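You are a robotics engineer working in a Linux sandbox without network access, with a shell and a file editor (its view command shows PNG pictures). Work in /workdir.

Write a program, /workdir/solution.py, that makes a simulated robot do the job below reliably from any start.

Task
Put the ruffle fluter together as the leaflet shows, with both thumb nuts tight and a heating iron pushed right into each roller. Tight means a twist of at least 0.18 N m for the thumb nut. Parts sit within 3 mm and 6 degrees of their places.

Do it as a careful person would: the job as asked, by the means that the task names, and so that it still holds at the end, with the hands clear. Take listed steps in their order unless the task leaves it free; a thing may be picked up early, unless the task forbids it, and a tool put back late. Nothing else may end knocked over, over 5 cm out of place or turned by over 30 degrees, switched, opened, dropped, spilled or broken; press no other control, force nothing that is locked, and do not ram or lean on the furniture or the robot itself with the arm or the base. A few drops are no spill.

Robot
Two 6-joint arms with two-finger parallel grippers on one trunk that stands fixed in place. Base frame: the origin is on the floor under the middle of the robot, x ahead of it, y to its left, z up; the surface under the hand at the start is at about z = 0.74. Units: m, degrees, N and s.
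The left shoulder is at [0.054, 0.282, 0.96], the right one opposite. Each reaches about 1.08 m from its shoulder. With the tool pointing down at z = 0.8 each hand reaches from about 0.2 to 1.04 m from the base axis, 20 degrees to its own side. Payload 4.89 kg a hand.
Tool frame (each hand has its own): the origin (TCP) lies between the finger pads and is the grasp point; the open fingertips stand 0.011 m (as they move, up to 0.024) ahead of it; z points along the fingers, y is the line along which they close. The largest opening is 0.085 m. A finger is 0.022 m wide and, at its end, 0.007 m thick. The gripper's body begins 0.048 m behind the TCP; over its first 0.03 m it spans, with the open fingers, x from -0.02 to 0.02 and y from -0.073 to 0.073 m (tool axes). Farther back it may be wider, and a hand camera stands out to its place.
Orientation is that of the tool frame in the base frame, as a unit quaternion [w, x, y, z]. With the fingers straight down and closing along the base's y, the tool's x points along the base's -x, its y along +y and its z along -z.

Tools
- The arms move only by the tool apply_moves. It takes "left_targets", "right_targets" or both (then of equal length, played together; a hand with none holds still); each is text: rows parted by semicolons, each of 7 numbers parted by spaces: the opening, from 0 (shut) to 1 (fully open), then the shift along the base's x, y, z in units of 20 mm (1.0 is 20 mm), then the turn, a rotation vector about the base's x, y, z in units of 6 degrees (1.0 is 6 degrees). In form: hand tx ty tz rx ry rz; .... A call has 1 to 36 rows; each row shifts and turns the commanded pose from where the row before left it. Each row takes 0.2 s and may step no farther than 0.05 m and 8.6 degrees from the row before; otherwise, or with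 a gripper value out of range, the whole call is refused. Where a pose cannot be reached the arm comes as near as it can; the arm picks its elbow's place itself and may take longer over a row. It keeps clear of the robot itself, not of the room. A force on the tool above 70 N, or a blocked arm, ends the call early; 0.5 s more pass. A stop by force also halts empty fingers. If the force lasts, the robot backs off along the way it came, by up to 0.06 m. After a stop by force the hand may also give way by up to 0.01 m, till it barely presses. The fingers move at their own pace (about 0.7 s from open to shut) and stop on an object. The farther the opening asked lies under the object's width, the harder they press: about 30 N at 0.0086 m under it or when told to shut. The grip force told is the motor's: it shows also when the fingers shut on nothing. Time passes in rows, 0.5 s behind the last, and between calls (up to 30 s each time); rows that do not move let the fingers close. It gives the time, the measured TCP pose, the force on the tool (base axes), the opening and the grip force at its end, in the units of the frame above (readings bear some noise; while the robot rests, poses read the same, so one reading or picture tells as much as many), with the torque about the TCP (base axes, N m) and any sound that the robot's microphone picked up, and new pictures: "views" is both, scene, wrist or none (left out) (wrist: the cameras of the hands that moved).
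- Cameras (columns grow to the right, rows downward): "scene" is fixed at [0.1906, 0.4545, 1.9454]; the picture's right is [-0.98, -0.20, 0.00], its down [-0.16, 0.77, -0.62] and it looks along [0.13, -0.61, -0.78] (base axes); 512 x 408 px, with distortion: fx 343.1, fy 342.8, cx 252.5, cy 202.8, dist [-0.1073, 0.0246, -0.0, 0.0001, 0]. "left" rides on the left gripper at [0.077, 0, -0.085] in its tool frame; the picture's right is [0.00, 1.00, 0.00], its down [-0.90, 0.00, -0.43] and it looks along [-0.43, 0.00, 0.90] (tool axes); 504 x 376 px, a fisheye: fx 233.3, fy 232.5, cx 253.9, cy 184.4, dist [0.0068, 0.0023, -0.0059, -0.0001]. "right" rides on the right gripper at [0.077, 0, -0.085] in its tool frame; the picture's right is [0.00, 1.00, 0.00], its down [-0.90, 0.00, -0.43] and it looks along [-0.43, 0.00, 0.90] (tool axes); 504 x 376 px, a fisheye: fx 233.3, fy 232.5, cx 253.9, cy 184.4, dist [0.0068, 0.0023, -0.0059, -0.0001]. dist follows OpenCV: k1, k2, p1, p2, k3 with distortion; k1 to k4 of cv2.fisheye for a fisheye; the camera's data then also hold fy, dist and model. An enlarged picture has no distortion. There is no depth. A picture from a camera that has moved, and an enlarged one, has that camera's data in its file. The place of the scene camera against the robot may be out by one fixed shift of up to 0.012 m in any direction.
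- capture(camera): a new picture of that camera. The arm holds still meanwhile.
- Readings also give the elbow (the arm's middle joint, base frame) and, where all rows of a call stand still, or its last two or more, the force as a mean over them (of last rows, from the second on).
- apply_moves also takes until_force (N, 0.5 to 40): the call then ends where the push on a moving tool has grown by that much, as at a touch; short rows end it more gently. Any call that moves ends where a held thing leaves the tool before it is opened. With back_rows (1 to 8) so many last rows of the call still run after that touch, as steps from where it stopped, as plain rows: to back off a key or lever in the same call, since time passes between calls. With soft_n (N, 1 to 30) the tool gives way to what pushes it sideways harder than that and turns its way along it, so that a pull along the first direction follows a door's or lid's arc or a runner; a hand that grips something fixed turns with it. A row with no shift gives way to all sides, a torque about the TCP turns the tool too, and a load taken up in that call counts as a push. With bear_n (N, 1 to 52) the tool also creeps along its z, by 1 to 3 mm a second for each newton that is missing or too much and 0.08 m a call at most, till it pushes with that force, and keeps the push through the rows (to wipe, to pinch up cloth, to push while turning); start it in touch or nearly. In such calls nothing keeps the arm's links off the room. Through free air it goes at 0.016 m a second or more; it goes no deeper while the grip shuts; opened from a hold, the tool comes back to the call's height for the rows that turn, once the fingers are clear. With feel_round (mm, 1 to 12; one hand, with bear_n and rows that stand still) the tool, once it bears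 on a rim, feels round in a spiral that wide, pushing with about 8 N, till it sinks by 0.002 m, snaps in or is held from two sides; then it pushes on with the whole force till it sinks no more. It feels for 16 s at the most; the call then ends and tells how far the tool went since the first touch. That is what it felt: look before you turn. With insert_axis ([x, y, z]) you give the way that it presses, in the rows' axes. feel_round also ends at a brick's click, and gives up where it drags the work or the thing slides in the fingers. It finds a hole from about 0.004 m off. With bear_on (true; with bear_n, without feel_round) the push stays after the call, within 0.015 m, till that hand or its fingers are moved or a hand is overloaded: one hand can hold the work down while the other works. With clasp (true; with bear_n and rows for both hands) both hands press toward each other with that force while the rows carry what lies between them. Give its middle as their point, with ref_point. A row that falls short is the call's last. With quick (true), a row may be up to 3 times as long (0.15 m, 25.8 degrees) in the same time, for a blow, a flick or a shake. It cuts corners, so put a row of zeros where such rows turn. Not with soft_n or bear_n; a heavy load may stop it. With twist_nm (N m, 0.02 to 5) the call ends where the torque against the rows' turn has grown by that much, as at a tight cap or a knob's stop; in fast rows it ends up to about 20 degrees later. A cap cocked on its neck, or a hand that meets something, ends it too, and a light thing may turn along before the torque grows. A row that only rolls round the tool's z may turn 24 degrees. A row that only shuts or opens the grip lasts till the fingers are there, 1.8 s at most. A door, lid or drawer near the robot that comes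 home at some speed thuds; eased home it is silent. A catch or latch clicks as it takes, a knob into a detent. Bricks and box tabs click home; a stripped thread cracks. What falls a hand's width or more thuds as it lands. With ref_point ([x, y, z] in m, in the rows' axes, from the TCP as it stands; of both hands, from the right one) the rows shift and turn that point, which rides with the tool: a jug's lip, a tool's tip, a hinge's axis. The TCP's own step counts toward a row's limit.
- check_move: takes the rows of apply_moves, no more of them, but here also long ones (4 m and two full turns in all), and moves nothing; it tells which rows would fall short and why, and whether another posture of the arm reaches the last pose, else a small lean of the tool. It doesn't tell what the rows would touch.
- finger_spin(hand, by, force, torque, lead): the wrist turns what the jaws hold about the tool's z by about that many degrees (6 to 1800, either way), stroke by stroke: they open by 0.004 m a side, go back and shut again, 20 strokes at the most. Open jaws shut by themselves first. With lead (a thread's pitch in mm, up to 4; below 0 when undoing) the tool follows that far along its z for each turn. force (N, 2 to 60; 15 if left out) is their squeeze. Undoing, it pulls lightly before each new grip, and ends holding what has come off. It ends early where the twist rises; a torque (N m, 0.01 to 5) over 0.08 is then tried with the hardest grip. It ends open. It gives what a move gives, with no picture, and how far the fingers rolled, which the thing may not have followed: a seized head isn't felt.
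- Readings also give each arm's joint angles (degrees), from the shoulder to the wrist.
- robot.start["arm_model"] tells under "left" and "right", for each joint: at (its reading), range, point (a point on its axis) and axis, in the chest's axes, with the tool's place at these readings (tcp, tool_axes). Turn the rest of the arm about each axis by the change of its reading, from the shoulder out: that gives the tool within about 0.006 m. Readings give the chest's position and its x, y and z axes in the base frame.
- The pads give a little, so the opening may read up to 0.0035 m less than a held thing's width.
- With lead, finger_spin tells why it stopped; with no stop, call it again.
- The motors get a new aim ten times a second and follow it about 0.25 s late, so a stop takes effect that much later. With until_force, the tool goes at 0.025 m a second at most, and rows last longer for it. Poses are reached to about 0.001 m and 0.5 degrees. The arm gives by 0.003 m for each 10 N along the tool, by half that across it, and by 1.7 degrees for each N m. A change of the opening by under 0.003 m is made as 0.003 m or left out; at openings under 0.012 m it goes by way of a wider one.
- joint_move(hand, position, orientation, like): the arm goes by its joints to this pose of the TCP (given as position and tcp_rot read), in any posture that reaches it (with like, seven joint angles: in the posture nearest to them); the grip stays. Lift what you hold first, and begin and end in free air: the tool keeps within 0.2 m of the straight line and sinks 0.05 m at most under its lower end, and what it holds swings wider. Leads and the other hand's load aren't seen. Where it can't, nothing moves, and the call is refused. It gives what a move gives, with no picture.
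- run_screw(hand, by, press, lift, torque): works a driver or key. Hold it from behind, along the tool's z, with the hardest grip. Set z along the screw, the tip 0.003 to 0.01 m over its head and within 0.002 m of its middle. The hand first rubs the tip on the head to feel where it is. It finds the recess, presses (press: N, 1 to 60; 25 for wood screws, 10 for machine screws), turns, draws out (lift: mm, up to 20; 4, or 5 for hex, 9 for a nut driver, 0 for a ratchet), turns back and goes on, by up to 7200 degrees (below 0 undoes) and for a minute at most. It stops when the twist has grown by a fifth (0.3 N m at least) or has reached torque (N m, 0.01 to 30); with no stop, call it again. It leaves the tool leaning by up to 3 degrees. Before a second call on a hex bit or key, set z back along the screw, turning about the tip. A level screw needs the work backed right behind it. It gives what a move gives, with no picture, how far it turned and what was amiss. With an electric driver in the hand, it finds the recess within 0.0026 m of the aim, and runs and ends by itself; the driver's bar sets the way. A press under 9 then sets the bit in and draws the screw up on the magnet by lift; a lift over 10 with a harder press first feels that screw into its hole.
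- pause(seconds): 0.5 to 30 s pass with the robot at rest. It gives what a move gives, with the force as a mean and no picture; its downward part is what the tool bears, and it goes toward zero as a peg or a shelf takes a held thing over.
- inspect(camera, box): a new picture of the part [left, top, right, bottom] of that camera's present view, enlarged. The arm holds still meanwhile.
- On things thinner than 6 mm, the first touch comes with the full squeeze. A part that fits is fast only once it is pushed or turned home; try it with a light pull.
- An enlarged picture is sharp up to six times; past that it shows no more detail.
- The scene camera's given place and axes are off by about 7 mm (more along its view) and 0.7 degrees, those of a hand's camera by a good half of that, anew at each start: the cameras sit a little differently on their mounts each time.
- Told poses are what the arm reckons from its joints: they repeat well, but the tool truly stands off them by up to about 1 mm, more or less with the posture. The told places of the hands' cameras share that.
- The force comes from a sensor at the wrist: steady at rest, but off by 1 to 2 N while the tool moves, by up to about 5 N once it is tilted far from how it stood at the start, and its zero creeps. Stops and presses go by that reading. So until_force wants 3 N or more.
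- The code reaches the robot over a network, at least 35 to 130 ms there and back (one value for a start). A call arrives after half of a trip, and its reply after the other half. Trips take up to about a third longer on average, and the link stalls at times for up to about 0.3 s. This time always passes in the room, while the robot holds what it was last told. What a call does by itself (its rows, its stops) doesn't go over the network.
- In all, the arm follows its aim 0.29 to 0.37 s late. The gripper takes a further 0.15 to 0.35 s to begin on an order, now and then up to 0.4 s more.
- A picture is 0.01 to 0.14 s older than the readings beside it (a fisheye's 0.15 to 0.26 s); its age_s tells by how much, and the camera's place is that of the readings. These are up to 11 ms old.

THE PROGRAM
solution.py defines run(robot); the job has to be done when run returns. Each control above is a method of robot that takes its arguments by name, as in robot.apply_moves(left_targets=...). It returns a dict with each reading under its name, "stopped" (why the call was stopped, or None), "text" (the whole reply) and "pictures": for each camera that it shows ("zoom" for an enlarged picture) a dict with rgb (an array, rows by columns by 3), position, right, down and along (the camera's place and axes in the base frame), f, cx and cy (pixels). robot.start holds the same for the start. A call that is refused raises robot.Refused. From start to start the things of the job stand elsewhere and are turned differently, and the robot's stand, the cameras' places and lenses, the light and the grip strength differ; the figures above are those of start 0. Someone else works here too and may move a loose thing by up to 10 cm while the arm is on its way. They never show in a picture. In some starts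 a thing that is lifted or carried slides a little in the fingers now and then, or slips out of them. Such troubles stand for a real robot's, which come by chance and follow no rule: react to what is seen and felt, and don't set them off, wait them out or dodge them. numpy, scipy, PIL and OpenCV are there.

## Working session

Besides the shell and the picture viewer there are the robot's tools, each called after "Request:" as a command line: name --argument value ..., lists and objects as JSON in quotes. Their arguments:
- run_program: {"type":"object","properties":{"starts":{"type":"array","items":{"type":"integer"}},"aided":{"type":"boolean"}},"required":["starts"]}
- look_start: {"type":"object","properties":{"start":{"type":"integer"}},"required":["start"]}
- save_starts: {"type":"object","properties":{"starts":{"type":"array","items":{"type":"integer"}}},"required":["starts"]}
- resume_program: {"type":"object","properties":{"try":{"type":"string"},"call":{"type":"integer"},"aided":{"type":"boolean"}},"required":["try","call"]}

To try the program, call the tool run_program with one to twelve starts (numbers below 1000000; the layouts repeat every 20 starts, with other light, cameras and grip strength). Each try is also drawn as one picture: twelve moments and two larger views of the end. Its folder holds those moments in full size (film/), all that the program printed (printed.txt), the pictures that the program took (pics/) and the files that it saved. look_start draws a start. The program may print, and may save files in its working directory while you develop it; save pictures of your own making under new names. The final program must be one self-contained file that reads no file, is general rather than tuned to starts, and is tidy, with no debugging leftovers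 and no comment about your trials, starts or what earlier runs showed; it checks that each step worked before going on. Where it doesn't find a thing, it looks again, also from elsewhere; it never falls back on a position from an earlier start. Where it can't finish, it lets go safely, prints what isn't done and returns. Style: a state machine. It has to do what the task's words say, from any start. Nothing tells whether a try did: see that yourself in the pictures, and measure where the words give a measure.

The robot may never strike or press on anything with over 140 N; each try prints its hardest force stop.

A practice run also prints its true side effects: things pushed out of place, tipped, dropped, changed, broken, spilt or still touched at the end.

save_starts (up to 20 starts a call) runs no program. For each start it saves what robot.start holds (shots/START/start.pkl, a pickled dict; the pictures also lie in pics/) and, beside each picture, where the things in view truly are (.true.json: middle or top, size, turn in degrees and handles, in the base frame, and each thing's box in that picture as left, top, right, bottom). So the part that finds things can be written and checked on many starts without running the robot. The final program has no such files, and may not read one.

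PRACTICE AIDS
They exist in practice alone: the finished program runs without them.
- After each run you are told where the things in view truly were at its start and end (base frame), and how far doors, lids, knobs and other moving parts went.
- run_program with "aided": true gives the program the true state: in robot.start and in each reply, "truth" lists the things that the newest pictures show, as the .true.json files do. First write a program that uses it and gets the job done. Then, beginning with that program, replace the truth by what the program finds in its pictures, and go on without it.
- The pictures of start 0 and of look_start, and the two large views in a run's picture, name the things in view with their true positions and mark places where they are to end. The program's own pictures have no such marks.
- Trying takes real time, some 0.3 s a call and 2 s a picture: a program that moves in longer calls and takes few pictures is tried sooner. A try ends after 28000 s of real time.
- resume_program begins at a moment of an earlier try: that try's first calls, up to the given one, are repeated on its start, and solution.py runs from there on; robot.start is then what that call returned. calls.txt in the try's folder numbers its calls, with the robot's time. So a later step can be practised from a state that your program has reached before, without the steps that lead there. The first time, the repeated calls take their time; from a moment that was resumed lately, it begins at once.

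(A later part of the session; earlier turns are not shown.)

```bash
cd /workdir; ls; cat dbg_opts.py; cat build.py; wc -l src/*.py solution.py
```

```text
build.py
chk.py
dbg.py
dbg_opts.py
dev.py
drops.py
ed.py
endpics.py
exp1.py
exp_nut.py
fit_frame.py
fit_frame2.py
fit_frame3.py
fit_parts.py
lg.sh
lib0.py
models_dev.py
mont.py
ortho.py
pics
runs
shots
slides.py
solution.py
src
start0
sv.py
t1.py
t10.py
t11.py
t12.py
t13.py
t14.py
t15.py
t16.py
t17.py
t18.py
t19.py
t2.py
t20.py
t21.py
t22.py
t23.py
t24.py
t25.py
t26.py
t27.py
t28.py
t29.py
t29_after.txt
t29_before.txt
t3.py
t30.py
t31.py
t32.py
t33.py
t34.py
t35.py
t36.py
t37.py
t38.py
t39.py
t4.py
t40.py
t41.py
t42.py
t43.py
t44.py
t5.py
t6.py
t7.py
t8.py
t9.py
t_survey.py
tile.py
tl.py
tri.py
truth.py
v
DBG.update(most_time=5000, nut_test=1)
import sys,glob
def build(extra=None,out='/workdir/solution.py',only=None):
    fs=sorted(glob.glob('/workdir/src/*.py'))
    s=''.join(open(f).read() for f in fs if only is None or f.split('/')[-1][0] in only)
    if extra: s+='\n\n'+open(extra).read()
    open(out,'w').write(s.rstrip('\n')+'\n')
if __name__=='__main__':
    build(sys.argv[1] if len(sys.argv)>1 else None,only=sys.argv[2] if len(sys.argv)>2 else None)
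   107 src/a_geom.py
   136 src/b_shape.py
   180 src/c_parts.py
   155 src/cc_kinds.py
   380 src/d_view.py
   197 src/e_arm.py
   243 src/f_scene.py
   321 src/ff_survey.py
   188 src/g_plan.py
   347 src/h_job.py
  2254 solution.py
  4508 total
```

```bash
cd /workdir; cat src/e_arm.py
```

```text
# ---------------------------------------------------------------- arms

DOWN = np.diag([-1.0, 1.0, -1.0])


def tool_axes(yaw, lean):
    """Fingers down, turned by yaw (degrees) and then leant by the rotation vector `lean`."""
    return Rotation.from_rotvec(lean).as_matrix() @ turn(Z, yaw)[:3, :3] @ DOWN


class Arm:
    """One arm with its gripper and camera."""

    LONGEST, SHORTEST, OFFSET, WRIST, HAND = 0.812, 0.2, 0.134, 0.1, 0.242

    def __init__(self, robot, side):
        self.robot, self.side = robot, side
        self.sign = 1 if side == "left" else -1
        self.base = np.add(robot.start["chest position"], robot.start["arm_model"][side]["point"][0])
        self.home = make_pose(DOWN, (0.42, self.sign * 0.58, 1.1))
        self.lens = robot.start["pictures"][side]
        self.sight = Sight()
        self.told_camera = CAMERA
        self.asked = FULL_OPENING
        self.still = False
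        self.missed = []    # tool poses that it could not get to, or at which it got no grip
        self.read(robot.start)

    def read(self, reply):
        w, x, y, z = reply[self.side + "_tcp_rot"]
        self.told = make_pose(Rotation.from_quat([x, y, z, w]).as_matrix(), reply[self.side + "_position"])
        self.opening = reply[self.side + "_grip_width"]
        self.twist = reply[self.side + "_ft_torque"][2]
        return reply

    @property
    def pose(self):
        return moved(self.told, self.sight.offset)

    def linkage(self, pose):
        """The middles of the two inner wrist joints, and the roll and bend (degrees), at a tool pose."""
        outer = pose[:3, 3] - self.HAND * pose[:3, 2]
        pan = np.radians(self.bearing(outer))
        across = np.array([-np.sin(pan), np.cos(pan), 0])
        forward = unit(np.cross(pose[:3, 2], across))
        middle = outer - self.WRIST * forward
        roll = np.degrees(np.arctan2(pose[:3, 1] @ forward, -pose[:3, 0] @ forward))
        return middle, middle + self.sign * self.OFFSET * across, roll, angle_between(pose[:3, 2], across) - 90

    def slack(self, pose):
        """How far (m) the pose lies inside the arm's range; negative if outside."""
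        _, inner, roll, bend = self.linkage(pose)
        span = np.linalg.norm(inner - self.base)
        return min(self.LONGEST - span, span - self.SHORTEST, (170 - abs(roll)) * 2 * MM, (65 - abs(bend)) * 2 * MM)

    def within_reach(self, pose):
        """The pose, drawn in towards the shoulder if it is too far out."""
        out = self.linkage(pose)[1] - self.base
        return moved(pose, min(0, self.LONGEST - np.linalg.norm(out)) * unit(out))

    def misses(self, pose):
        return sum(distance < 0.06 and angle < 25 for distance, angle in (gap(pose, other) for other in self.missed))

    def bodies(self, pose, opening):
        """The gripper and the wrist at a tool pose."""
        return [(gripper_shape(round(min(opening, FULL_OPENING) / MM)), pose),
                *((joint_shape(), shift(*joint)) for joint in self.linkage(pose)[:2])]

    def bearing(self, place):
        """The direction (degrees) in which the arm stretches to that place."""
        out = (np.asarray(place) - self.base)[:2]
        return heading(out) + self.sign * np.degrees(np.arcsin(min(1, self.OFFSET / np.linalg.norm(out))))

    def yaw_and_lean(self, pose):
        lean = unit(np.cross(-Z, pose[:3, 2])) * np.radians(angle_between(-Z, pose[:3, 2]))
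        yaw = heading(-Rotation.from_rotvec(-lean).apply(pose[:3, 0]))
        roll = self.linkage(pose)[2]
        near = self.bearing(pose[:3, 3] - self.HAND * pose[:3, 2]) - roll
        return near + (yaw - near + 180) % 360 - 180, lean

    def way(self, start, end, step):
        """Poses from start to end on a straight line, turning so that the wrist stays in its range."""
        (yaw0, lean0), (yaw1, lean1) = self.yaw_and_lean(start), self.yaw_and_lean(end)
        degrees = abs(yaw1 - yaw0) + np.degrees(np.linalg.norm(lean1 - lean0))
        n = int(max(gap(start, end)[0] / step, degrees / 8)) + 1
        return [make_pose(tool_axes(yaw0 + s * (yaw1 - yaw0), lean0 + s * (lean1 - lean0)),
                          start[:3, 3] + s * (end[:3, 3] - start[:3, 3])) for s in np.arange(1, n + 1) / n]

    def play(self, poses, **options):
        """Runs through the poses, as far as the arm gets. Gives the reason if the robot was stopped."""
        rows, last = [], self.pose
        for pose in poses:
            spin = Rotation.from_matrix(pose[:3, :3] @ last[:3, :3].T).as_rotvec(degrees=True)
            row = (self.asked / FULL_OPENING, *(pose[:3, 3] - last[:3, 3]) / 0.02, *spin / 6)
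            rows.append(" ".join(f"{v:.5f}" for v in row))
            last = pose
        self.still = False
        for first in range(0, len(rows), 36):
            if first and gap(self.pose, poses[first - 1])[0] > 5 * MM:
                break
            targets = {self.side + "_targets": ";".join(rows[first:first + 36])}
            stopped = self.read(self.robot.apply_moves(**targets, **options))["stopped"]
            if stopped:
                return stopped
        return None

    def move(self, *waypoints, step=0.04, **options):
        poses, last = [], self.pose
        for waypoint in waypoints:
            poses += self.way(last, waypoint, step)
            last = waypoint
        return self.play(poses, **options)

    def go(self, *waypoints, step=0.04):
        """A move through free air. Where the arm stays behind, it takes up the way once more."""
        stopped = self.move(*waypoints, step=step)
        if not stopped and gap(self.pose, waypoints[-1])[0] > 5 * MM:
            reached = np.argmin([np.dot(gap(self.pose, pose), (1, MM)) for pose in waypoints])
            stopped = self.move(*(waypoints[reached + 1:] or waypoints[-1:]), step=step)
        if stopped:
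            raise Trouble(f"the {self.side} hand was stopped: {stopped}")
        if gap(self.pose, waypoints[-1])[0] > 8 * MM:
            self.missed.append(waypoints[-1])
            raise OutOfReach(f"the {self.side} hand fell short of its aim")

    def feel(self, pose, force):
        """A slow move that ends at a touch. Gives the reason if it ended early."""
        return self.move(pose, step=5 * MM, until_force=force)

    def wriggle(self, way):
        """Presses along that way and feels round until the held part sinks in."""
        self.play([self.pose] * 2, bear_n=10, feel_round=2, insert_axis=[float(v) for v in way])

    def spin(self, torque, pitch):
        """Screws on what lies between the fingers, for a minute at most. Gives whether it has got stiff."""
        reply = self.read(self.robot.finger_spin(hand=self.side, by=1800, torque=torque, lead=pitch))
        self.asked, self.still = self.opening, False
        return bool(reply["stopped"])

    def wrench(self, enough):
        """One slow clockwise stroke, in the hardest grip, on what stands between the open fingers.
        Gives the twist (N m) that it bore; the stroke ends early where that is enough."""
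        self.rest()
        opening, twists, most = self.asked, [self.twist], 0
        self.set_opening(0)
        while most < enough and len(twists) <= 12:
            self.play([swung(self.pose, self.pose[:3, 3], Z, -3)])
            twists.append(self.twist)
            most = max(most, np.mean(twists[-2:]) - twists[0])
        self.set_opening(opening)
        return most

    def trim(self, pose, within=0.4 * MM):
        """Goes to a pose close by and takes out the small error that the joints' friction leaves."""
        for _ in range(4):
            distance, angle = gap(self.pose, pose)
            if distance < within and angle < 0.3:
                return
            self.go(pose, step=0.01)

    def set_opening(self, opening):
        self.asked = float(np.clip(opening, 0, FULL_OPENING))
        self.play([self.pose] * 3)

    def rest(self):
        if not self.still:
            self.read(self.robot.pause(seconds=0.6))
            self.still = True

    def camera(self, pose):
        return pose @ self.told_camera @ self.sight.mount

    def look(self, points, margin):
        """An enlarged picture of the points and of what lies within that margin of them."""
        self.rest()
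        local = carry(inverse(self.camera(self.pose)), np.reshape(points, (-1, 3)))
        rays = np.arccos(unit(local)[:, 2:]) * unit(local[:, :2])
        spread = np.arctan(margin / np.linalg.norm(local, axis=1, keepdims=True))
        low, high = self.lens["f"] * (rays - spread).min(0), self.lens["f"] * (rays + spread).max(0)
        centre, half = (self.lens["cx"], self.lens["cy"]) + (low + high) / 2, max(42, (high - low).max() / 2)
        size = np.array(self.lens["rgb"].shape[1::-1])
        centre = np.clip(centre, 40, size - 40)
        box = np.r_[np.maximum(centre - half, 0), np.minimum(centre + half, size)]
        reply = self.robot.inspect(camera=self.side, box=[int(round(v)) for v in box])
        view = View(reply["pictures"]["zoom"], self.sight)
        self.told_camera = make_pose(CAMERA[:3, :3], carry(inverse(self.told), view.told[:3, 3]))
        view.gripper = gripper_shape(round(self.opening / MM), True), self.pose
        return view

    def viewpoint(self, point, distance, slant, azimuth=0):
        """The tool pose from which the camera sees the point from that distance, clear of the fingers,
        on a ray that leaves the vertical by `slant`, towards `azimuth` off the arm's own bearing."""
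        facing = turn(Z, self.bearing(point) + azimuth)
        axes = (facing @ turn(Y, 9.5 - slant))[:3, :3] @ DOWN
        return make_pose(axes, point - distance * carry(facing @ turn(Y, -slant), -Z) - axes @ CAMERA[:3, 3])
```

```bash
cd /workdir; cat dbg.py; diff -r /tmp/src_044 src
```

```text
# ---- development harness (not part of the final program)
import pickle, time, os, resource
DBG = dict(stop_after=None, resume=None)
exec(open('/workdir/dbg_opts.py').read())
class Spy:
    def __init__(s, robot): s.robot, s.calls, s.clock, s.grip, s.crank = robot, 0, 0, 0, None
    def __getattr__(s, k):
        f = getattr(s.robot, k)
        if not callable(f) or k == 'Refused': return f
        def call(**a):
            r = f(**a); s.calls += 1
            if 'clock' in r: s.clock = r['clock']
            if 'left_force' in r: s.last = r; g = max(r['left_grasp_force'], r['right_grasp_force']); s.grip = g if g > 5 else s.grip
            if 'truth' in r and r['truth'] and 'truths' in s.__dict__: s.truths.update({(t['name'], *t['centre']): t for t in r['truth']})
            for t in r.get('truth') or ():
                if t['name'] == 'crank roller': s.crank = t.get('tilt', 0)
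            if r.get('stopped') or k == 'finger_spin':
                side = a.get('hand') or ('left' if 'left_targets' in a else 'right')
                log('   stop', s.calls, side, r[side + '_position'], r.get('stopped'), (r['fingers rolled'], r['strokes']) if k == 'finger_spin' else '')
            return r
        return call
LOG = []
def log(*a):
    with open('log.txt', 'a') as f: f.write(' '.join(str(x) for x in a) + '\n')
def r1(v, k=1): return np.round(np.asarray(v, float), k).tolist()
def show(p): v = untwist(p); return r1(np.r_[v[:3] / MM, np.degrees(v[3:])])
SHAPES = {id(k.shape): k.name for k in (FRAME, RACK, HALF, DOUBLE, BUFFER, CRANK, PLAIN, YOKE, NUT, FEED, IRON, CRANK_ARM)}
SHAPES.update({id(g.shape): k.name for k in (IRON, HALF, DOUBLE, BUFFER) for g in k.grips})
def name_of(shape):
    return SHAPES.get(id(shape)) or next(('gripper', o) for o in range(88) if gripper_shape(o, True) is shape)
_look = Arm.look
VIEWS = []
def look(self, point, radius):
    v = _look(self, point, radius); v.n = len(VIEWS); v.call = self.robot.calls; v.fits = []; v.state = STATE[0]; v.side = self.side; v.tool = self.pose
    VIEWS.append(v); return v
Arm.look = look
_fits_from = fits_from
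def fits_from(views, shape, starts, *a, **k):
    fits = _fits_from(views, shape, starts, *a, **k); fit = best(fits)
    for v in views:
        if hasattr(v, 'fits'): v.fits.append((name_of(shape), fit.pose, fit.share, starts[0], [(name_of(s), p) for s, p in v.hiders]))
    if STATE[0] not in ('survey', 'seek'): log('   fit', views[0].n, name_of(shape), 'share', round(fit.share, 2), 'merit', round(fit.merit), 'vs start', r1(k.get('axes', np.eye(3)).T @ (carry(fit.pose, shape.middle) - carry(starts[0], shape.middle)) / MM), r1(k.get('axes', np.eye(3)).T @ np.degrees(untwist(fit.pose @ inverse(starts[0]))[3:])))
    return fits
SAVED = [0]
def flush(final=False):
    os.makedirs('views', exist_ok=True)
    for v in VIEWS[SAVED[0]:]:
        pickle.dump(dict(jpg=cv2.imencode('.png', v.rgb.astype(np.uint8))[1] if DBG.get('png') else cv2.imencode('.jpg', v.rgb.astype(np.uint8), [1, 97, cv2.IMWRITE_JPEG_SAMPLING_FACTOR, cv2.IMWRITE_JPEG_SAMPLING_FACTOR_444])[1], told=v.told, f=v.f, centre=v.centre, mount=v.sight.mount, offset=v.sight.offset, colour=v.sight.table_colour,
                         fits=v.fits, state=v.state, side=v.side, tool=v.tool, gripper=name_of(v.gripper[0]), call=v.call), open(f'views/{v.n:03d}.pkl', 'wb'))
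    for k in range(SAVED[0], len(VIEWS)): VIEWS[k] = None
    SAVED[0] = len(VIEWS)
FAILED = set(); STATE = ['']; LOST = ['']; N0 = []; R0 = {}
def snapshot(job):
    sc = job.scene
    th = lambda t: t and (t.kind.name, t.pose, t.quality)
    return dict(frame=th(sc.frame), rack=th(sc.rack), loose=[th(t) for t in sc.loose], fitted={s.name: th(t) for s, t in sc.fitted.items()},
                ground=sc.ground and sc.ground.__dict__, workplace=sc.workplace, sights=[(a.sight.mount, a.sight.table_colour, a.told_camera, a.asked) for a in job.hands.arms], offsets=[a.sight.offset for a in job.hands.arms], driven=job.driven, rounds=job.surveyor.rounds)
def restore(job, d):
    K = {k.name: k for k in (FRAME, RACK, HALF, DOUBLE, BUFFER, CRANK, PLAIN, YOKE, NUT, FEED, IRON)}
    th = lambda t: t and Thing(K[t[0]], t[1], t[2]); sc = job.scene
    sc.frame, sc.rack, sc.loose = th(d['frame']), th(d['rack']), [th(t) for t in d['loose']]
    sc.fitted = {s: th(d['fitted'][s.name]) for s in sc.steps if s.name in d['fitted']}
    sc.ground = Ground.__new__(Ground); sc.ground.__dict__.update(d['ground']); sc.workplace = d['workplace']
    for a, (m, c, t, asked) in zip(job.hands.arms, d['sights']): a.sight.mount, a.sight.table_colour, a.told_camera, a.asked = m, c, t, asked
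    job.surveyor.rounds = d['rounds']; job.driven = d.get('driven')
    for a, o in zip(job.hands.arms, d.get('offsets', ())): a.sight.offset = o
def wrap(name):
    f = getattr(Job, name)
    def g(self):
        STATE[0] = name; t0 = time.process_time(); spy = self.robot
        if name == 'survey' and DBG['resume']:
            restore(self, pickle.load(open(DBG['resume'], 'rb'))); DBG['resume'] = None
            if not DBG.get('resume_survey'): return State.CHOOSE
        if name == 'drag': log('   drag from', r1(self.plan.thing.middle / MM))
        if name == 'seek': LOST[0] = self.plan.thing.kind.name; spy.truths = {}
        if name == 'choose':
            os.makedirs('snap', exist_ok=True); pickle.dump(snapshot(self), open(f'snap/{spy.calls}.pkl', 'wb'))
            N0.append(len(self.scene.fitted))
            if spy.crank is not None and N0[-1] > 2: log('   crank tilt', N0[-1], spy.crank)
            if self.surveyor.rounds - R0.setdefault(len(self.scene.fitted), self.surveyor.rounds) >= DBG.get('most_rounds', 99): return State.FINISH
            if N0[-1] - N0[0] >= DBG.get('more', 99) or spy.clock > DBG.get('most_time', 1500) or DBG['stop_after'] is not None and len(self.scene.fitted) >= DBG['stop_after']: return State.FINISH
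        log(name.upper(), 'call', spy.calls, 'view', len(VIEWS), 't', getattr(spy, 'clock', 0), self.scene.undone[0].name if name == 'choose' and self.scene.undone else '')
        try:
            key = name, self.plan and self.plan.goal.name
            if name in DBG.get('fail', ()) and key not in FAILED and key[1] != FREE_SPOT:
                FAILED.add(key)
                if name == 'check' and DBG.get('fail_seek'): log('   !!! Trouble injected at', key[1]); return State.SEEK
                raise Trouble('injected at ' + key[1])
            return f(self)
        except Exception as e:
            log('   !!!', type(e).__name__, e); raise
        finally:
            p, sc = self.plan, self.scene
            if name == 'seek':
                for t in getattr(spy, 'truths', {}).values():
                    if LOST[0].split()[0] in t['name']: log('   true', t['name'], t['centre'], t.get('yaw'), t.get('tilt'))
                for t in sc.loose[-1:]: log('   last loose', t.kind.name, r1(t.middle, 4), 'up', r1(t.pose[2, :3], 2), 'q', round(t.quality, 2))
            if name == 'survey' and sc.frame:
                for a in self.hands.arms: log('   mount', a.side, show(a.sight.mount), r1(a.sight.offset / MM))
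                for t in [sc.frame, sc.rack, *sc.loose]: t and log('   ', t.kind.name, r1(t.middle, 4), 'yaw', round(heading(t.pose[:3, 0]), 1), 'up', r1(t.pose[2, :3], 2), 'q', round(t.quality, 2))
            if name == 'choose' and p:
                log('   plan', p.arm.side, p.thing.kind.name, r1(p.thing.middle, 3), '->', p.goal.name, 'tilts', round(angle_between(-Z, (p.thing.pose @ p.grip.tool)[:3, 2])), round(angle_between(-Z, (p.goal.place @ p.grip.tool)[:3, 2])),
                    'grip', r1(p.grip.tool[:3, 3] / MM), r1(p.grip.tool[:3, 0], 2), 'open', r1(p.opening / MM), 'standoff', r1(p.stand_off / MM), 'cost', r1(p.cost), 'goalcost', r1(p.goal.cost), 'cpu', r1(time.process_time() - t0))
            if name in ('pick', 'carry', 'line_up') and self.grasp is not None:
                log('   opening', r1(p.arm.opening / MM), 'grasp vs nominal (tool axes)', r1((carry(self.grasp, p.thing.kind.shape.middle) - carry(inverse(p.grip.tool), p.thing.kind.shape.middle)) / MM), show(self.grasp @ p.grip.tool)[3:])
            flush()
    setattr(Job, name, g)
_carry = Job.carry
RNG = [None]
def carry_or_drop(self):
    RNG[0] = RNG[0] or np.random.default_rng(int(abs(self.robot.start['left_position'][0]) * 1e5 + abs(self.robot.start['right_position'][1]) * 1e7) + DBG.get('seed', 0))
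    rng, arm, kind = RNG[0], self.arm, self.plan.thing.kind
    p = DBG.get('drop', 0); p = p.get(kind.name, p.get('', 0)) if isinstance(p, dict) else p
    if rng.random() > p or self.moves > DBG.get('drop_moves', 1): return _carry(self)
    poses, last = [], arm.pose
    for w in self.hands.route(arm, self.tool_for(self.plan.goal.lead_in + 4 * MM), self.load):
        poses += arm.way(last, w, 0.04); last = w
    if DBG.get('over'):
        fine = [between(a, b, s) for a, b in zip(poses, poses[1:]) for s in (0.25, 0.5, 0.75, 1)]
        over = [p for p in fine if (np.abs(carry(inverse(self.fluter) @ p @ self.grasp, kind.shape.middle)[:2] + (0, 0.005)) < (0.075, 0.035)).all()] or fine[-3:]
        at = moved(over[rng.integers(len(over))], (*rng.uniform(-5, 5, 2) * MM, 2 * MM))
        self.hands.travel(arm, at, self.load); poses = [at]
    k = int(rng.integers(0, len(poses))); rows, last = [], arm.pose
    poses = (poses + [poses[-1]] * 3)[:k + 3][-36:] if k + 3 <= 36 else poses[:36]
    for i, pose in enumerate(poses):
        spin = Rotation.from_matrix(pose[:3, :3] @ last[:3, :3].T).as_rotvec(degrees=True)
        o = arm.asked if i < len(poses) - 3 else min(FULL_OPENING, self.plan.grip.width + 8 * MM)
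        rows.append(' '.join(f'{v:.5f}' for v in (o / FULL_OPENING, *(pose[:3, 3] - last[:3, 3]) / 0.02, *spin / 6))); last = pose
    arm.read(self.robot.apply_moves(**{arm.side + '_targets': ';'.join(rows)})); arm.still = False; arm.rest()
    log('   DROP', kind.name, 'at', r1(self.held_pose[:3, 3] / MM, 0)); arm.set_opening(arm.asked)
    raise Trouble('dropped on purpose')
Job.carry = carry_or_drop
for _s in State:
    if _s is not State.END: wrap(_s.name.lower())
_examine = Surveyor.examine
def examine(self, guess):
    t = _examine(self, guess)
    log('   examine', len(VIEWS), guess.kind.name, r1(guess.middle, 3), round(guess.quality, 2), '->', t.kind.name, r1(t.middle, 3), r1(t.pose[2, :3], 2), round(t.quality, 2)); return t
Surveyor.examine = examine
_perched = Surveyor.perched
def perched(self, views, kind, point=None):
    for g in _perched(self, views, kind, point):
        log('   perched', views[0].n, len(views), kind.name, r1(g.middle, 3), r1(g.pose[2, :3], 2), 'room', self.scene.has_room(g)); yield g
Surveyor.perched = perched
_centre = Arm.trim
def trim(self, pose, within=0.4 * MM):
    _centre(self, pose, within)
    if STATE[0] == 'centre': log('   trim miss', r1((self.pose - pose)[:3, 3] / MM, 2), 'y', r1(self.pose[1, 3] / MM))
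Arm.trim = trim
_short = Job.short_of_goal
def short(self):
    p = self.plan; now = inverse(self.fluter) @ p.arm.pose @ self.grasp
    log('   at', r1((now - p.goal.place)[:3, 3] / MM), show(now @ inverse(p.goal.place))[3:], 'force', r1(self.robot.last[p.arm.side + '_force'])); return _short(self)
Job.short_of_goal = short
_wrench = Arm.wrench
def wrench(self, enough):
    seen, play = [], self.play
    def spy_play(*a, **k):
        r = play(*a, **k); seen.append(self.twist); return r
    self.play = spy_play; most = _wrench(self, enough); del self.play
    log('   wrench', round(most, 2), seen[1:-1], 'grip', self.robot.grip); return most
Arm.wrench = wrench
def nut_test(job, spy):
    sc = job.scene
    for step in [s for s in sc.steps if s.screwed]:
        thing = sc.fitted[step]; plan = job.planner.plan(thing, [step]); arm = plan.arm
        tool = thing.pose @ plan.grip.tool; arm.asked = plan.opening
        def yaw():
            ts = [t for t in spy.capture(camera=arm.side).get('truth') or () if t['name'] == 'thumb nut' and np.linalg.norm(np.array(t['centre']) - thing.middle) < 0.02]
            return ts[0]['yaw'] if ts else None
        job.hands.travel(arm, tool @ shift(z=-HOVER)); y0 = yaw(); arm.feel(tool, 6); arm.trim(tool); arm.rest(); z = arm.twist; arm.set_opening(0); out = []
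        g = spy.last[arm.side + '_grasp_force']
        for k in range(9):
            arm.play([swung(arm.pose, arm.pose[:3, 3], Z, -4)]); t = arm.twist - z; y = yaw()
            out.append(f"{t:.2f}/{'?' if y is None or y0 is None else round((y0 - y + 180) % 360 - 180, 1)}")
        print('nut test', step.name, 'grip', round(g), 'wrenched', WRENCHED.get(step.name), *out)
        arm.set_opening(plan.opening); arm.go(moved(arm.pose, 0.04 * Z), step=0.015)
    for arm in job.hands.arms: job.hands.park(arm)
WRENCHED = {}
_wrench2 = Arm.wrench
def wrench(self, enough):
    most = _wrench2(self, enough); WRENCHED.setdefault('left thumb nut' if self.pose[1, 3] > JOB[0].scene.frame.pose[1, 3] else 'right thumb nut', []).append(round(float(most), 2)); return most
Arm.wrench = wrench
JOB = []
def run(robot):
    t0 = time.time(); spy = Spy(robot)
    if DBG.get('resumes'):
        clock = robot.start['clock']; import re
        for run_, call_ in DBG['resumes']:
            t = float(re.search(rf'CHOOSE call {call_} view \d+ t ([\d.]+)', open(f'/workdir/runs/{run_}/log.txt').read())[1])
            if abs(t - clock) < 3: DBG['resume'] = f'/workdir/runs/{run_}/snap/{call_}.pkl'
    if DBG['resume']:
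        first = pickle.load(open(DBG.get('start') or os.path.dirname(DBG['resume']) + '/../start.pkl', 'rb'))
        spy.start = {**first, **robot.start, 'pictures': first['pictures']}
    pickle.dump(spy.start, open('start.pkl', 'wb'))
    job = Job(spy); JOB.append(job); job.run()
    if DBG.get('nut_test') and not job.scene.undone: nut_test(job, spy)
    print('calls', spy.calls, 'views', len(VIEWS), 'clock', spy.clock, 'real', round(time.time() - t0), 'cpu', round(time.process_time()), 'MB', resource.getrusage(resource.RUSAGE_SELF).ru_maxrss >> 10)
diff -r /tmp/src_044/e_arm.py src/e_arm.py
55a56,60
>     def within_reach(self, pose):
>         """The pose, drawn in towards the shoulder if it is too far out."""
>         out = self.linkage(pose)[1] - self.base
>         return moved(pose, min(0, self.LONGEST - np.linalg.norm(out)) * unit(out))
> 
85c90
<         """Runs through the poses. Gives the reason if the robot stopped on the way."""
---
>         """Runs through the poses, as far as the arm gets. Gives the reason if the robot was stopped."""
93a99,100
>             if first and gap(self.pose, poses[first - 1])[0] > 5 * MM:
>                 break
108c115
<         """A move through free air."""
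---
>         """A move through free air. Where the arm stays behind, it takes up the way once more."""
111c118,119
<             stopped = self.move(waypoints[-1], step=step)
---
>             reached = np.argmin([np.dot(gap(self.pose, pose), (1, MM)) for pose in waypoints])
>             stopped = self.move(*(waypoints[reached + 1:] or waypoints[-1:]), step=step)
138,139c146,147
<         while most < enough and len(twists) <= 10:
<             self.play([swung(self.pose, self.pose[:3, 3], Z, -6)])
---
>         while most < enough and len(twists) <= 12:
>             self.play([swung(self.pose, self.pose[:3, 3], Z, -3)])
diff -r /tmp/src_044/f_scene.py src/f_scene.py
177c177
<             if all(clear(pose) for pose in arm.way(start, end, 0.02)):
---
>             if all(clear(arm.within_reach(pose)) for pose in arm.way(start, end, 0.02)):
179c179,180
<         return [start, end, goal]
---
>         poses = [pose for leg in itertools.pairwise((arm.pose, start, end, goal)) for pose in arm.way(*leg, 0.04)]
>         return [*map(arm.within_reach, poses[:-1]), goal]
diff -r /tmp/src_044/h_job.py src/h_job.py
4c4,5
< FIRM = 0.3              # N m, the twist to which a thumb nut is turned, if the fingers can give it
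---
> SNUG = 0.3              # N m, the twist at which the quick spin of a thumb nut ends
> FIRM = 0.38             # N m, the twist to which it is then turned, if the fingers can give it
294,295c295,296
<         for _ in range(11):
<             if most > TIGHT / 2 or arm.spin(FIRM, PITCH):
---
>         for _ in range(16):
>             if most > TIGHT / 2 or arm.spin(SNUG, PITCH):
```

```bash
cd /workdir; cat src/h_job.py
```

```text
# ---------------------------------------------------------------- the job

SQUEEZE = 9 * MM        # how far under a part's width the fingers are driven
SNUG = 0.3              # N m, the twist at which the quick spin of a thumb nut ends
FIRM = 0.38             # N m, the twist to which it is then turned, if the fingers can give it
TIGHT = 0.21            # N m, the least reading that makes sure of the 0.18 N m asked for
PITCH = 1.0             # mm, of the studs
MOST_MOVES = 30         # moves and setbacks for one step; a survey counts as three


class State(enum.Enum):
    SURVEY = enum.auto()
    SEEK = enum.auto()
    CHOOSE = enum.auto()
    PICK = enum.auto()
    DRAG = enum.auto()
    PRESS = enum.auto()
    CARRY = enum.auto()
    LINE_UP = enum.auto()
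    INSERT = enum.auto()
    CENTRE = enum.auto()
    TIGHTEN = enum.auto()
    LET_GO = enum.auto()
    CHECK = enum.auto()
    RECOVER = enum.auto()
    FINISH = enum.auto()
    END = enum.auto()


class Job:
    """The state machine. Each state is a method of its name, which gives the next state."""

    def __init__(self, robot):
        self.robot, self.scene = robot, Scene()
        self.hands = Hands(robot, self.scene)
        self.surveyor, self.planner = Surveyor(self.hands), Planner(self.hands)
        self.plan = None
        self.grasp = None       # the pose of the held part in the tool's axes
        self.fluter = None      # the pose of the frame as the working hand last saw it
        self.driven = None      # the name of the step whose part the hand has just driven home
        self.moves = self.tries = self.most_fitted = 0

    def run(self):
        state = State.SURVEY
        while state is not State.END:
            try:
                state = getattr(self, state.name.lower())()
            except (Trouble, self.robot.Refused) as trouble:
                print(f"{state.name}: {trouble}")
                self.moves += 1
                state = (State.END if state is State.FINISH
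                         else State.FINISH if self.moves > MOST_MOVES + 3 else State.RECOVER)
        undone = [step.name for step in self.scene.undone]
        print("Not done: " + ", ".join(undone) if undone else "The fluter is put together.")

    # ---- what the states share

    @property
    def arm(self):
        return self.plan.arm

    @property
    def load(self):
        return [(self.plan.thing.kind.shape, self.grasp)]

    @property
    def way_in(self):
        return self.fluter[:3, :3] @ self.plan.goal.way_in

    @property
    def held_pose(self):
        """The held part's pose in the fluter's axes."""
        return inverse(self.fluter) @ self.arm.pose @ self.grasp

    @property
    def actual_grip(self):
        return replace(self.plan.grip, tool=inverse(self.grasp))

    def holding(self):
        return self.grasp is not None and -4.5 * MM < self.arm.opening - self.plan.grip.width < 2 * MM

    def tool_for(self, before):
        """The tool pose that puts the held part that far before its goal."""
        return self.fluter @ self.plan.goal.before(before) @ inverse(self.grasp)

    def short_of_goal(self):
        return self.plan.goal.short_by(self.held_pose)

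    def frame_in(self, view):
        """The frame's pose as that picture shows it; the hand's own errors drop out against it."""
        known, hiders = self.scene.frame.pose, view.hiders
        view.hiders = [body for body in hiders if body[0] is not FRAME.shape]
        fit = best_fit([view], FRAME.shape, [known], (1.5, 1.5, 0, 0, 0, 0), tries=1)
        view.hiders = hiders
        return fit.pose if fit.share > 0.5 and gap(fit.pose, known)[0] < 3 * MM else known

    def seen_on_way(self, views):
        """Measures how far the part has got on the way to its goal, in the first picture that shows it
        clearly or else in the best. Gives whether it shows there."""
        thing, goal, most = self.plan.thing, self.plan.goal, 0.45
        for count, view in enumerate(views, 1):
            self.fluter = self.frame_in(view)
            starts = [self.fluter @ goal.before(distance) @ spin
                      for distance in np.arange(-2 * MM, goal.lead_in, 2 * MM)
                      for spin in (all_round(X) if thing.kind is CRANK else [np.eye(4)])]
            fit = best_fit([view], thing.kind.shape, starts, (*(1 + 2 * abs(goal.way_in)), 3, 3, 3),
                           axes=self.fluter[:3, :3], tries=4)
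            if thing.kind is HALF:
                fit = either_way([view], Thing(HALF, fit.pose), (1, 1, 1, 3, 3, 3), slide=0)
            if fit.share > most:
                most, pose = fit.share, inverse(self.fluter) @ fit.pose
                if goal.is_under_way(pose):
                    pose[:3, 3] = goal.before(goal.short_by(pose))[:3, 3]
                thing.pose = self.scene.frame.pose @ pose
            if most > (0.62 if count < 3 else 0.45):
                break
        return most > 0.45

    def see_held(self):
        """Measures how the part lies in the fingers."""
        arm, plan, kind = self.arm, self.plan, self.plan.thing.kind
        arm.rest()
        if not self.holding():
            raise Trouble(f"the {kind.name} has slipped out")
        held = Thing(kind, arm.pose @ self.grasp)
        view = self.hands.look(arm, held.hull, 15 * MM)
        fit = in_fingers(view, plan.grip.shape or kind.shape, held.pose, arm.pose, 0.02 if self.tries % 2 else 0.1)
        if fit.share < 0.35:
            raise Trouble(f"the {kind.name} does not show in the fingers")
        self.grasp = inverse(arm.pose) @ fit.pose
        distance, angle = gap(self.actual_grip.tool, plan.grip.tool)
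        if distance > 5 * MM or angle > 6:
            cost, plan.stand_off = self.planner.putting(arm, plan.thing, self.actual_grip, plan.goal)
            if np.isinf(cost):
                raise Trouble(f"the {kind.name} has slid too far in the fingers")

    def lay_down(self):
        """Lays the held part on a free spot, or else on what is under it."""
        arm, plan = self.arm, self.plan
        rest = self.moves <= MOST_MOVES + 1 and self.planner.rest_for_held(arm, plan.thing, self.actual_grip)
        if rest:
            plan.goal = rest
            self.hands.travel(arm, self.tool_for(rest.lead_in), self.load)
        arm.feel(at_height(arm.pose, self.scene.level), 5)

    def release(self, back):
        """Opens the fingers and draws them off in that direction."""
        arm, plan = self.arm, self.plan
        plan.thing.pose, self.grasp = self.scene.frame.pose @ self.held_pose, None
        self.scene.loose.append(plan.thing)
        arm.set_opening(max(arm.opening, plan.grip.width + LET_GO))
        arm.go(moved(arm.pose, back * 0.03), step=0.015)

    # ---- the states

    def survey(self):
        self.moves += 3
        self.surveyor.survey()
        return State.CHOOSE

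    def seek(self):
        """Looks for the part that is no longer where it was last known."""
        lost, self.plan = self.plan.thing, None
        self.scene.loose.remove(lost)
        self.surveyor.seek(lost.kind, lost.middle)
        return State.SURVEY if self.scene.lacks(lost.kind) else State.CHOOSE

    def choose(self):
        """Ticks off the present step if its part is home, or else plans the next move towards it."""
        scene, self.plan = self.scene, None
        if not scene.undone:
            return State.FINISH
        step = scene.undone[0]
        for thing in scene.on_the_way(step):
            home = any(variant.is_home(scene.in_fluter(thing)) for variant in step.variants())
            if home and (step.may_slide or self.driven == step.name):
                scene.loose.remove(thing)
                scene.fitted[step] = Thing(step.kind, scene.frame.pose @ step.place)
                if len(scene.fitted) > self.most_fitted:
                    self.most_fitted, self.moves = len(scene.fitted), 0
                return State.CHOOSE
        if self.moves >= MOST_MOVES:
            return State.FINISH
        self.moves += 1
        self.plan, self.driven = self.planner.next_move(step), None
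        self.fluter, self.tries = scene.frame.pose, 0
        return State.PICK

    def pick(self):
        arm, thing, grip = self.arm, self.plan.thing, self.plan.grip
        shape, known = thing.kind.shape, thing.pose
        under_way = self.plan.goal.is_under_way(self.scene.in_fluter(thing))
        arm.asked = min(self.plan.opening, FULL_OPENING)
        self.hands.travel(arm, known @ grip.tool @ shift(z=-HOVER))
        view = self.hands.look(arm, thing.middle, shape.radius + 12 * MM, without=thing)
        if under_way:
            self.seen_on_way([view])
        else:
            fit = either_way([view], thing, FLAT)
            if fit.share < 0.45:
                raise Trouble(f"the {thing.kind.name} is not where it was seen")
            thing.pose = fit.pose
        distance, angle = gap(known, thing.pose)
        if distance > 4 * MM or angle > 7 and thing.kind is not NUT:
            return State.CHOOSE
        pose = self.fluter @ self.scene.in_fluter(thing)
        tool = moved(pose @ grip.tool, (0 if grip.width else 5 * MM) * Z)
        arm.go(tool @ shift(z=-0.8 * HOVER), step=0.01)
        if arm.feel(tool, 6):
            arm.missed.append(tool)
            arm.go(tool @ shift(z=-HOVER), step=0.01)
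            raise Trouble(f"the fingers met something on their way to the {thing.kind.name}")
        if not grip.width:
            return State.PRESS if under_way else State.DRAG
        arm.trim(tool)
        arm.set_opening(grip.width - SQUEEZE)
        self.grasp = inverse(arm.pose) @ pose
        self.grasp = moved(self.grasp, (inverse(grip.tool) - self.grasp)[:3, 3] * Y)
        self.scene.loose.remove(thing)
        if not self.holding():
            arm.missed.append(tool)
            raise Trouble(f"the fingers did not shut on the {thing.kind.name}")
        if under_way:
            return State.INSERT
        arm.go(moved(arm.pose, 0.03 * Z), step=0.01)
        return State.CARRY

    def drag(self):
        arm, thing = self.arm, self.plan.thing
        way = (self.scene.frame.pose @ self.plan.goal.place - thing.pose)[:3, 3]
        if not arm.feel(moved(arm.pose, -0.016 * Z), 4):
            raise Trouble(f"the fingers did not come down on the {thing.kind.name}")
        arm.move(moved(arm.pose, way), step=4 * MM, bear_n=5, insert_axis=[0, 0, -1])
        arm.go(moved(arm.pose, 0.03 * Z), step=0.01)
        thing.pose = moved(thing.pose, way)
        return State.SEEK

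    def press(self):
        """Pushes a part down that has stuck in its fork."""
        start, short = self.arm.pose, self.plan.goal.short_by(self.scene.in_fluter(self.plan.thing))
        self.arm.feel(moved(start, (short + 0.01) * self.way_in), 12)
        self.arm.go(start @ shift(z=-HOVER), step=0.01)
        return State.CHECK

    def carry(self):
        self.see_held()
        self.hands.travel(self.arm, self.tool_for(self.plan.goal.lead_in + 4 * MM), self.load)
        return State.LINE_UP

    def line_up(self):
        arm, goal = self.arm, self.plan.goal
        self.see_held()
        if goal.name != FREE_SPOT:
            held = Thing(goal.kind, arm.pose @ self.grasp)
            view = self.hands.look(arm, held.middle, max(goal.kind.shape.radius + 8 * MM, 40 * MM))
            view.hiders.append(held.body)
            self.fluter = self.frame_in(view)
        arm.trim(self.tool_for(goal.lead_in))
        return State.INSERT

    def insert(self):
        arm, goal, stand_off = self.arm, self.plan.goal, self.plan.stand_off
        enough = 10 * MM if goal.screwed else stand_off + (6 if goal.may_slide or self.tries else 2.5) * MM
        arm.feel(self.tool_for(stand_off or -6 * MM), 8)
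        if self.holding() and self.short_of_goal() > enough and not goal.may_slide and goal.kind is not IRON:
            arm.wriggle(self.way_in)
        if not self.holding():
            raise Trouble(f"the {goal.kind.name} has slipped out")
        if self.short_of_goal() < enough:
            return State.TIGHTEN if goal.screwed else State.CENTRE if goal.centred else State.LET_GO
        self.tries += 1
        arm.go(moved(arm.pose, (self.short_of_goal() - goal.lead_in - 2 * MM) * self.way_in), step=0.01)
        if self.tries > 3:
            raise Trouble(f"the {goal.kind.name} does not go in")
        return State.LINE_UP

    def centre(self):
        """Feels for both ends of a roller's play and leaves it midway, so that the next bearings pass its barrel."""
        arm, along = self.arm, self.fluter[:3, 0]
        start, ends = moved(arm.pose, 0.5 * MM * Z), []
        for side in (1, -1):
            arm.move(moved(start, side * 6 * MM * along), step=0.6 * MM, until_force=4)
            ends.append((arm.pose - start)[:3, 3] @ along)
        arm.trim(moved(start, np.mean(ends) * along), 0.25 * MM)
        return State.LET_GO

    def tighten(self):
        """Takes the nut anew, square to its stud, and spins it down. The spin overrates the twist,
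        so that slow strokes follow, in which the wrist measures it."""
        arm, plan = self.arm, self.plan
        short, most = self.short_of_goal(), 0
        arm.set_opening(plan.grip.width + LET_GO)
        self.grasp = inverse(plan.grip.tool)
        arm.trim(self.tool_for(short))
        for _ in range(16):
            if most > TIGHT / 2 or arm.spin(SNUG, PITCH):
                arm.set_opening(plan.grip.width + LET_GO)
                arm.trim(self.tool_for(0))
                most = max(most, arm.wrench(FIRM))
            if most >= FIRM:
                break
        if most < TIGHT:
            raise Trouble("the thumb nut does not get tight")
        return State.LET_GO

    def let_go(self):
        self.driven = self.plan.goal.name
        self.release(-self.way_in)
        return State.CHECK

    def check(self):
        """Measures where the part has come to rest. A bearing that stays up sits on the barrel of a
        roller, which then has to be centred again."""
        scene, goal, thing = self.scene, self.plan.goal, self.plan.thing
        thing.pose = scene.frame.pose @ goal.before(max(0, goal.short_by(scene.in_fluter(thing)) - goal.may_slide))
        views = self.hands.looks_at(thing, 0.2, 0.025, [self.way_in])
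        if not self.seen_on_way(itertools.islice(views, 6)):
            print(f"CHECK: the {thing.kind.name} is not to be seen in its place")
            return State.SEEK
        rollers = [step for step in scene.fitted if step.centred]
        pose = scene.in_fluter(thing)
        stuck = goal.is_under_way(pose) and goal.short_by(pose) > (8 if self.plan.grip.width else 2.5) * MM
        if stuck and rollers and thing.kind in (HALF, DOUBLE):
            scene.loose.append(scene.fitted.pop(rollers[-1]))
        return State.CHOOSE

    def recover(self):
        """Frees the hand. The part that it was after is then looked for where it last was."""
        if not self.plan:
            return State.FINISH if self.moves >= MOST_MOVES else State.SURVEY
        pose = self.scene.in_fluter(self.plan.thing) if self.grasp is None else self.held_pose
        under_way = self.plan.goal.is_under_way(pose)
        if self.grasp is not None:
            self.arm.rest()
            if self.holding() and not under_way:
                self.lay_down()
            self.release(-self.way_in if under_way else Z)
        return State.FINISH if self.moves >= MOST_MOVES else State.CHECK if under_way else State.SEEK

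    def finish(self):
        for arm in self.hands.arms:
            self.hands.park(arm)
        return State.END


def run(robot):
    Job(robot).run()
```

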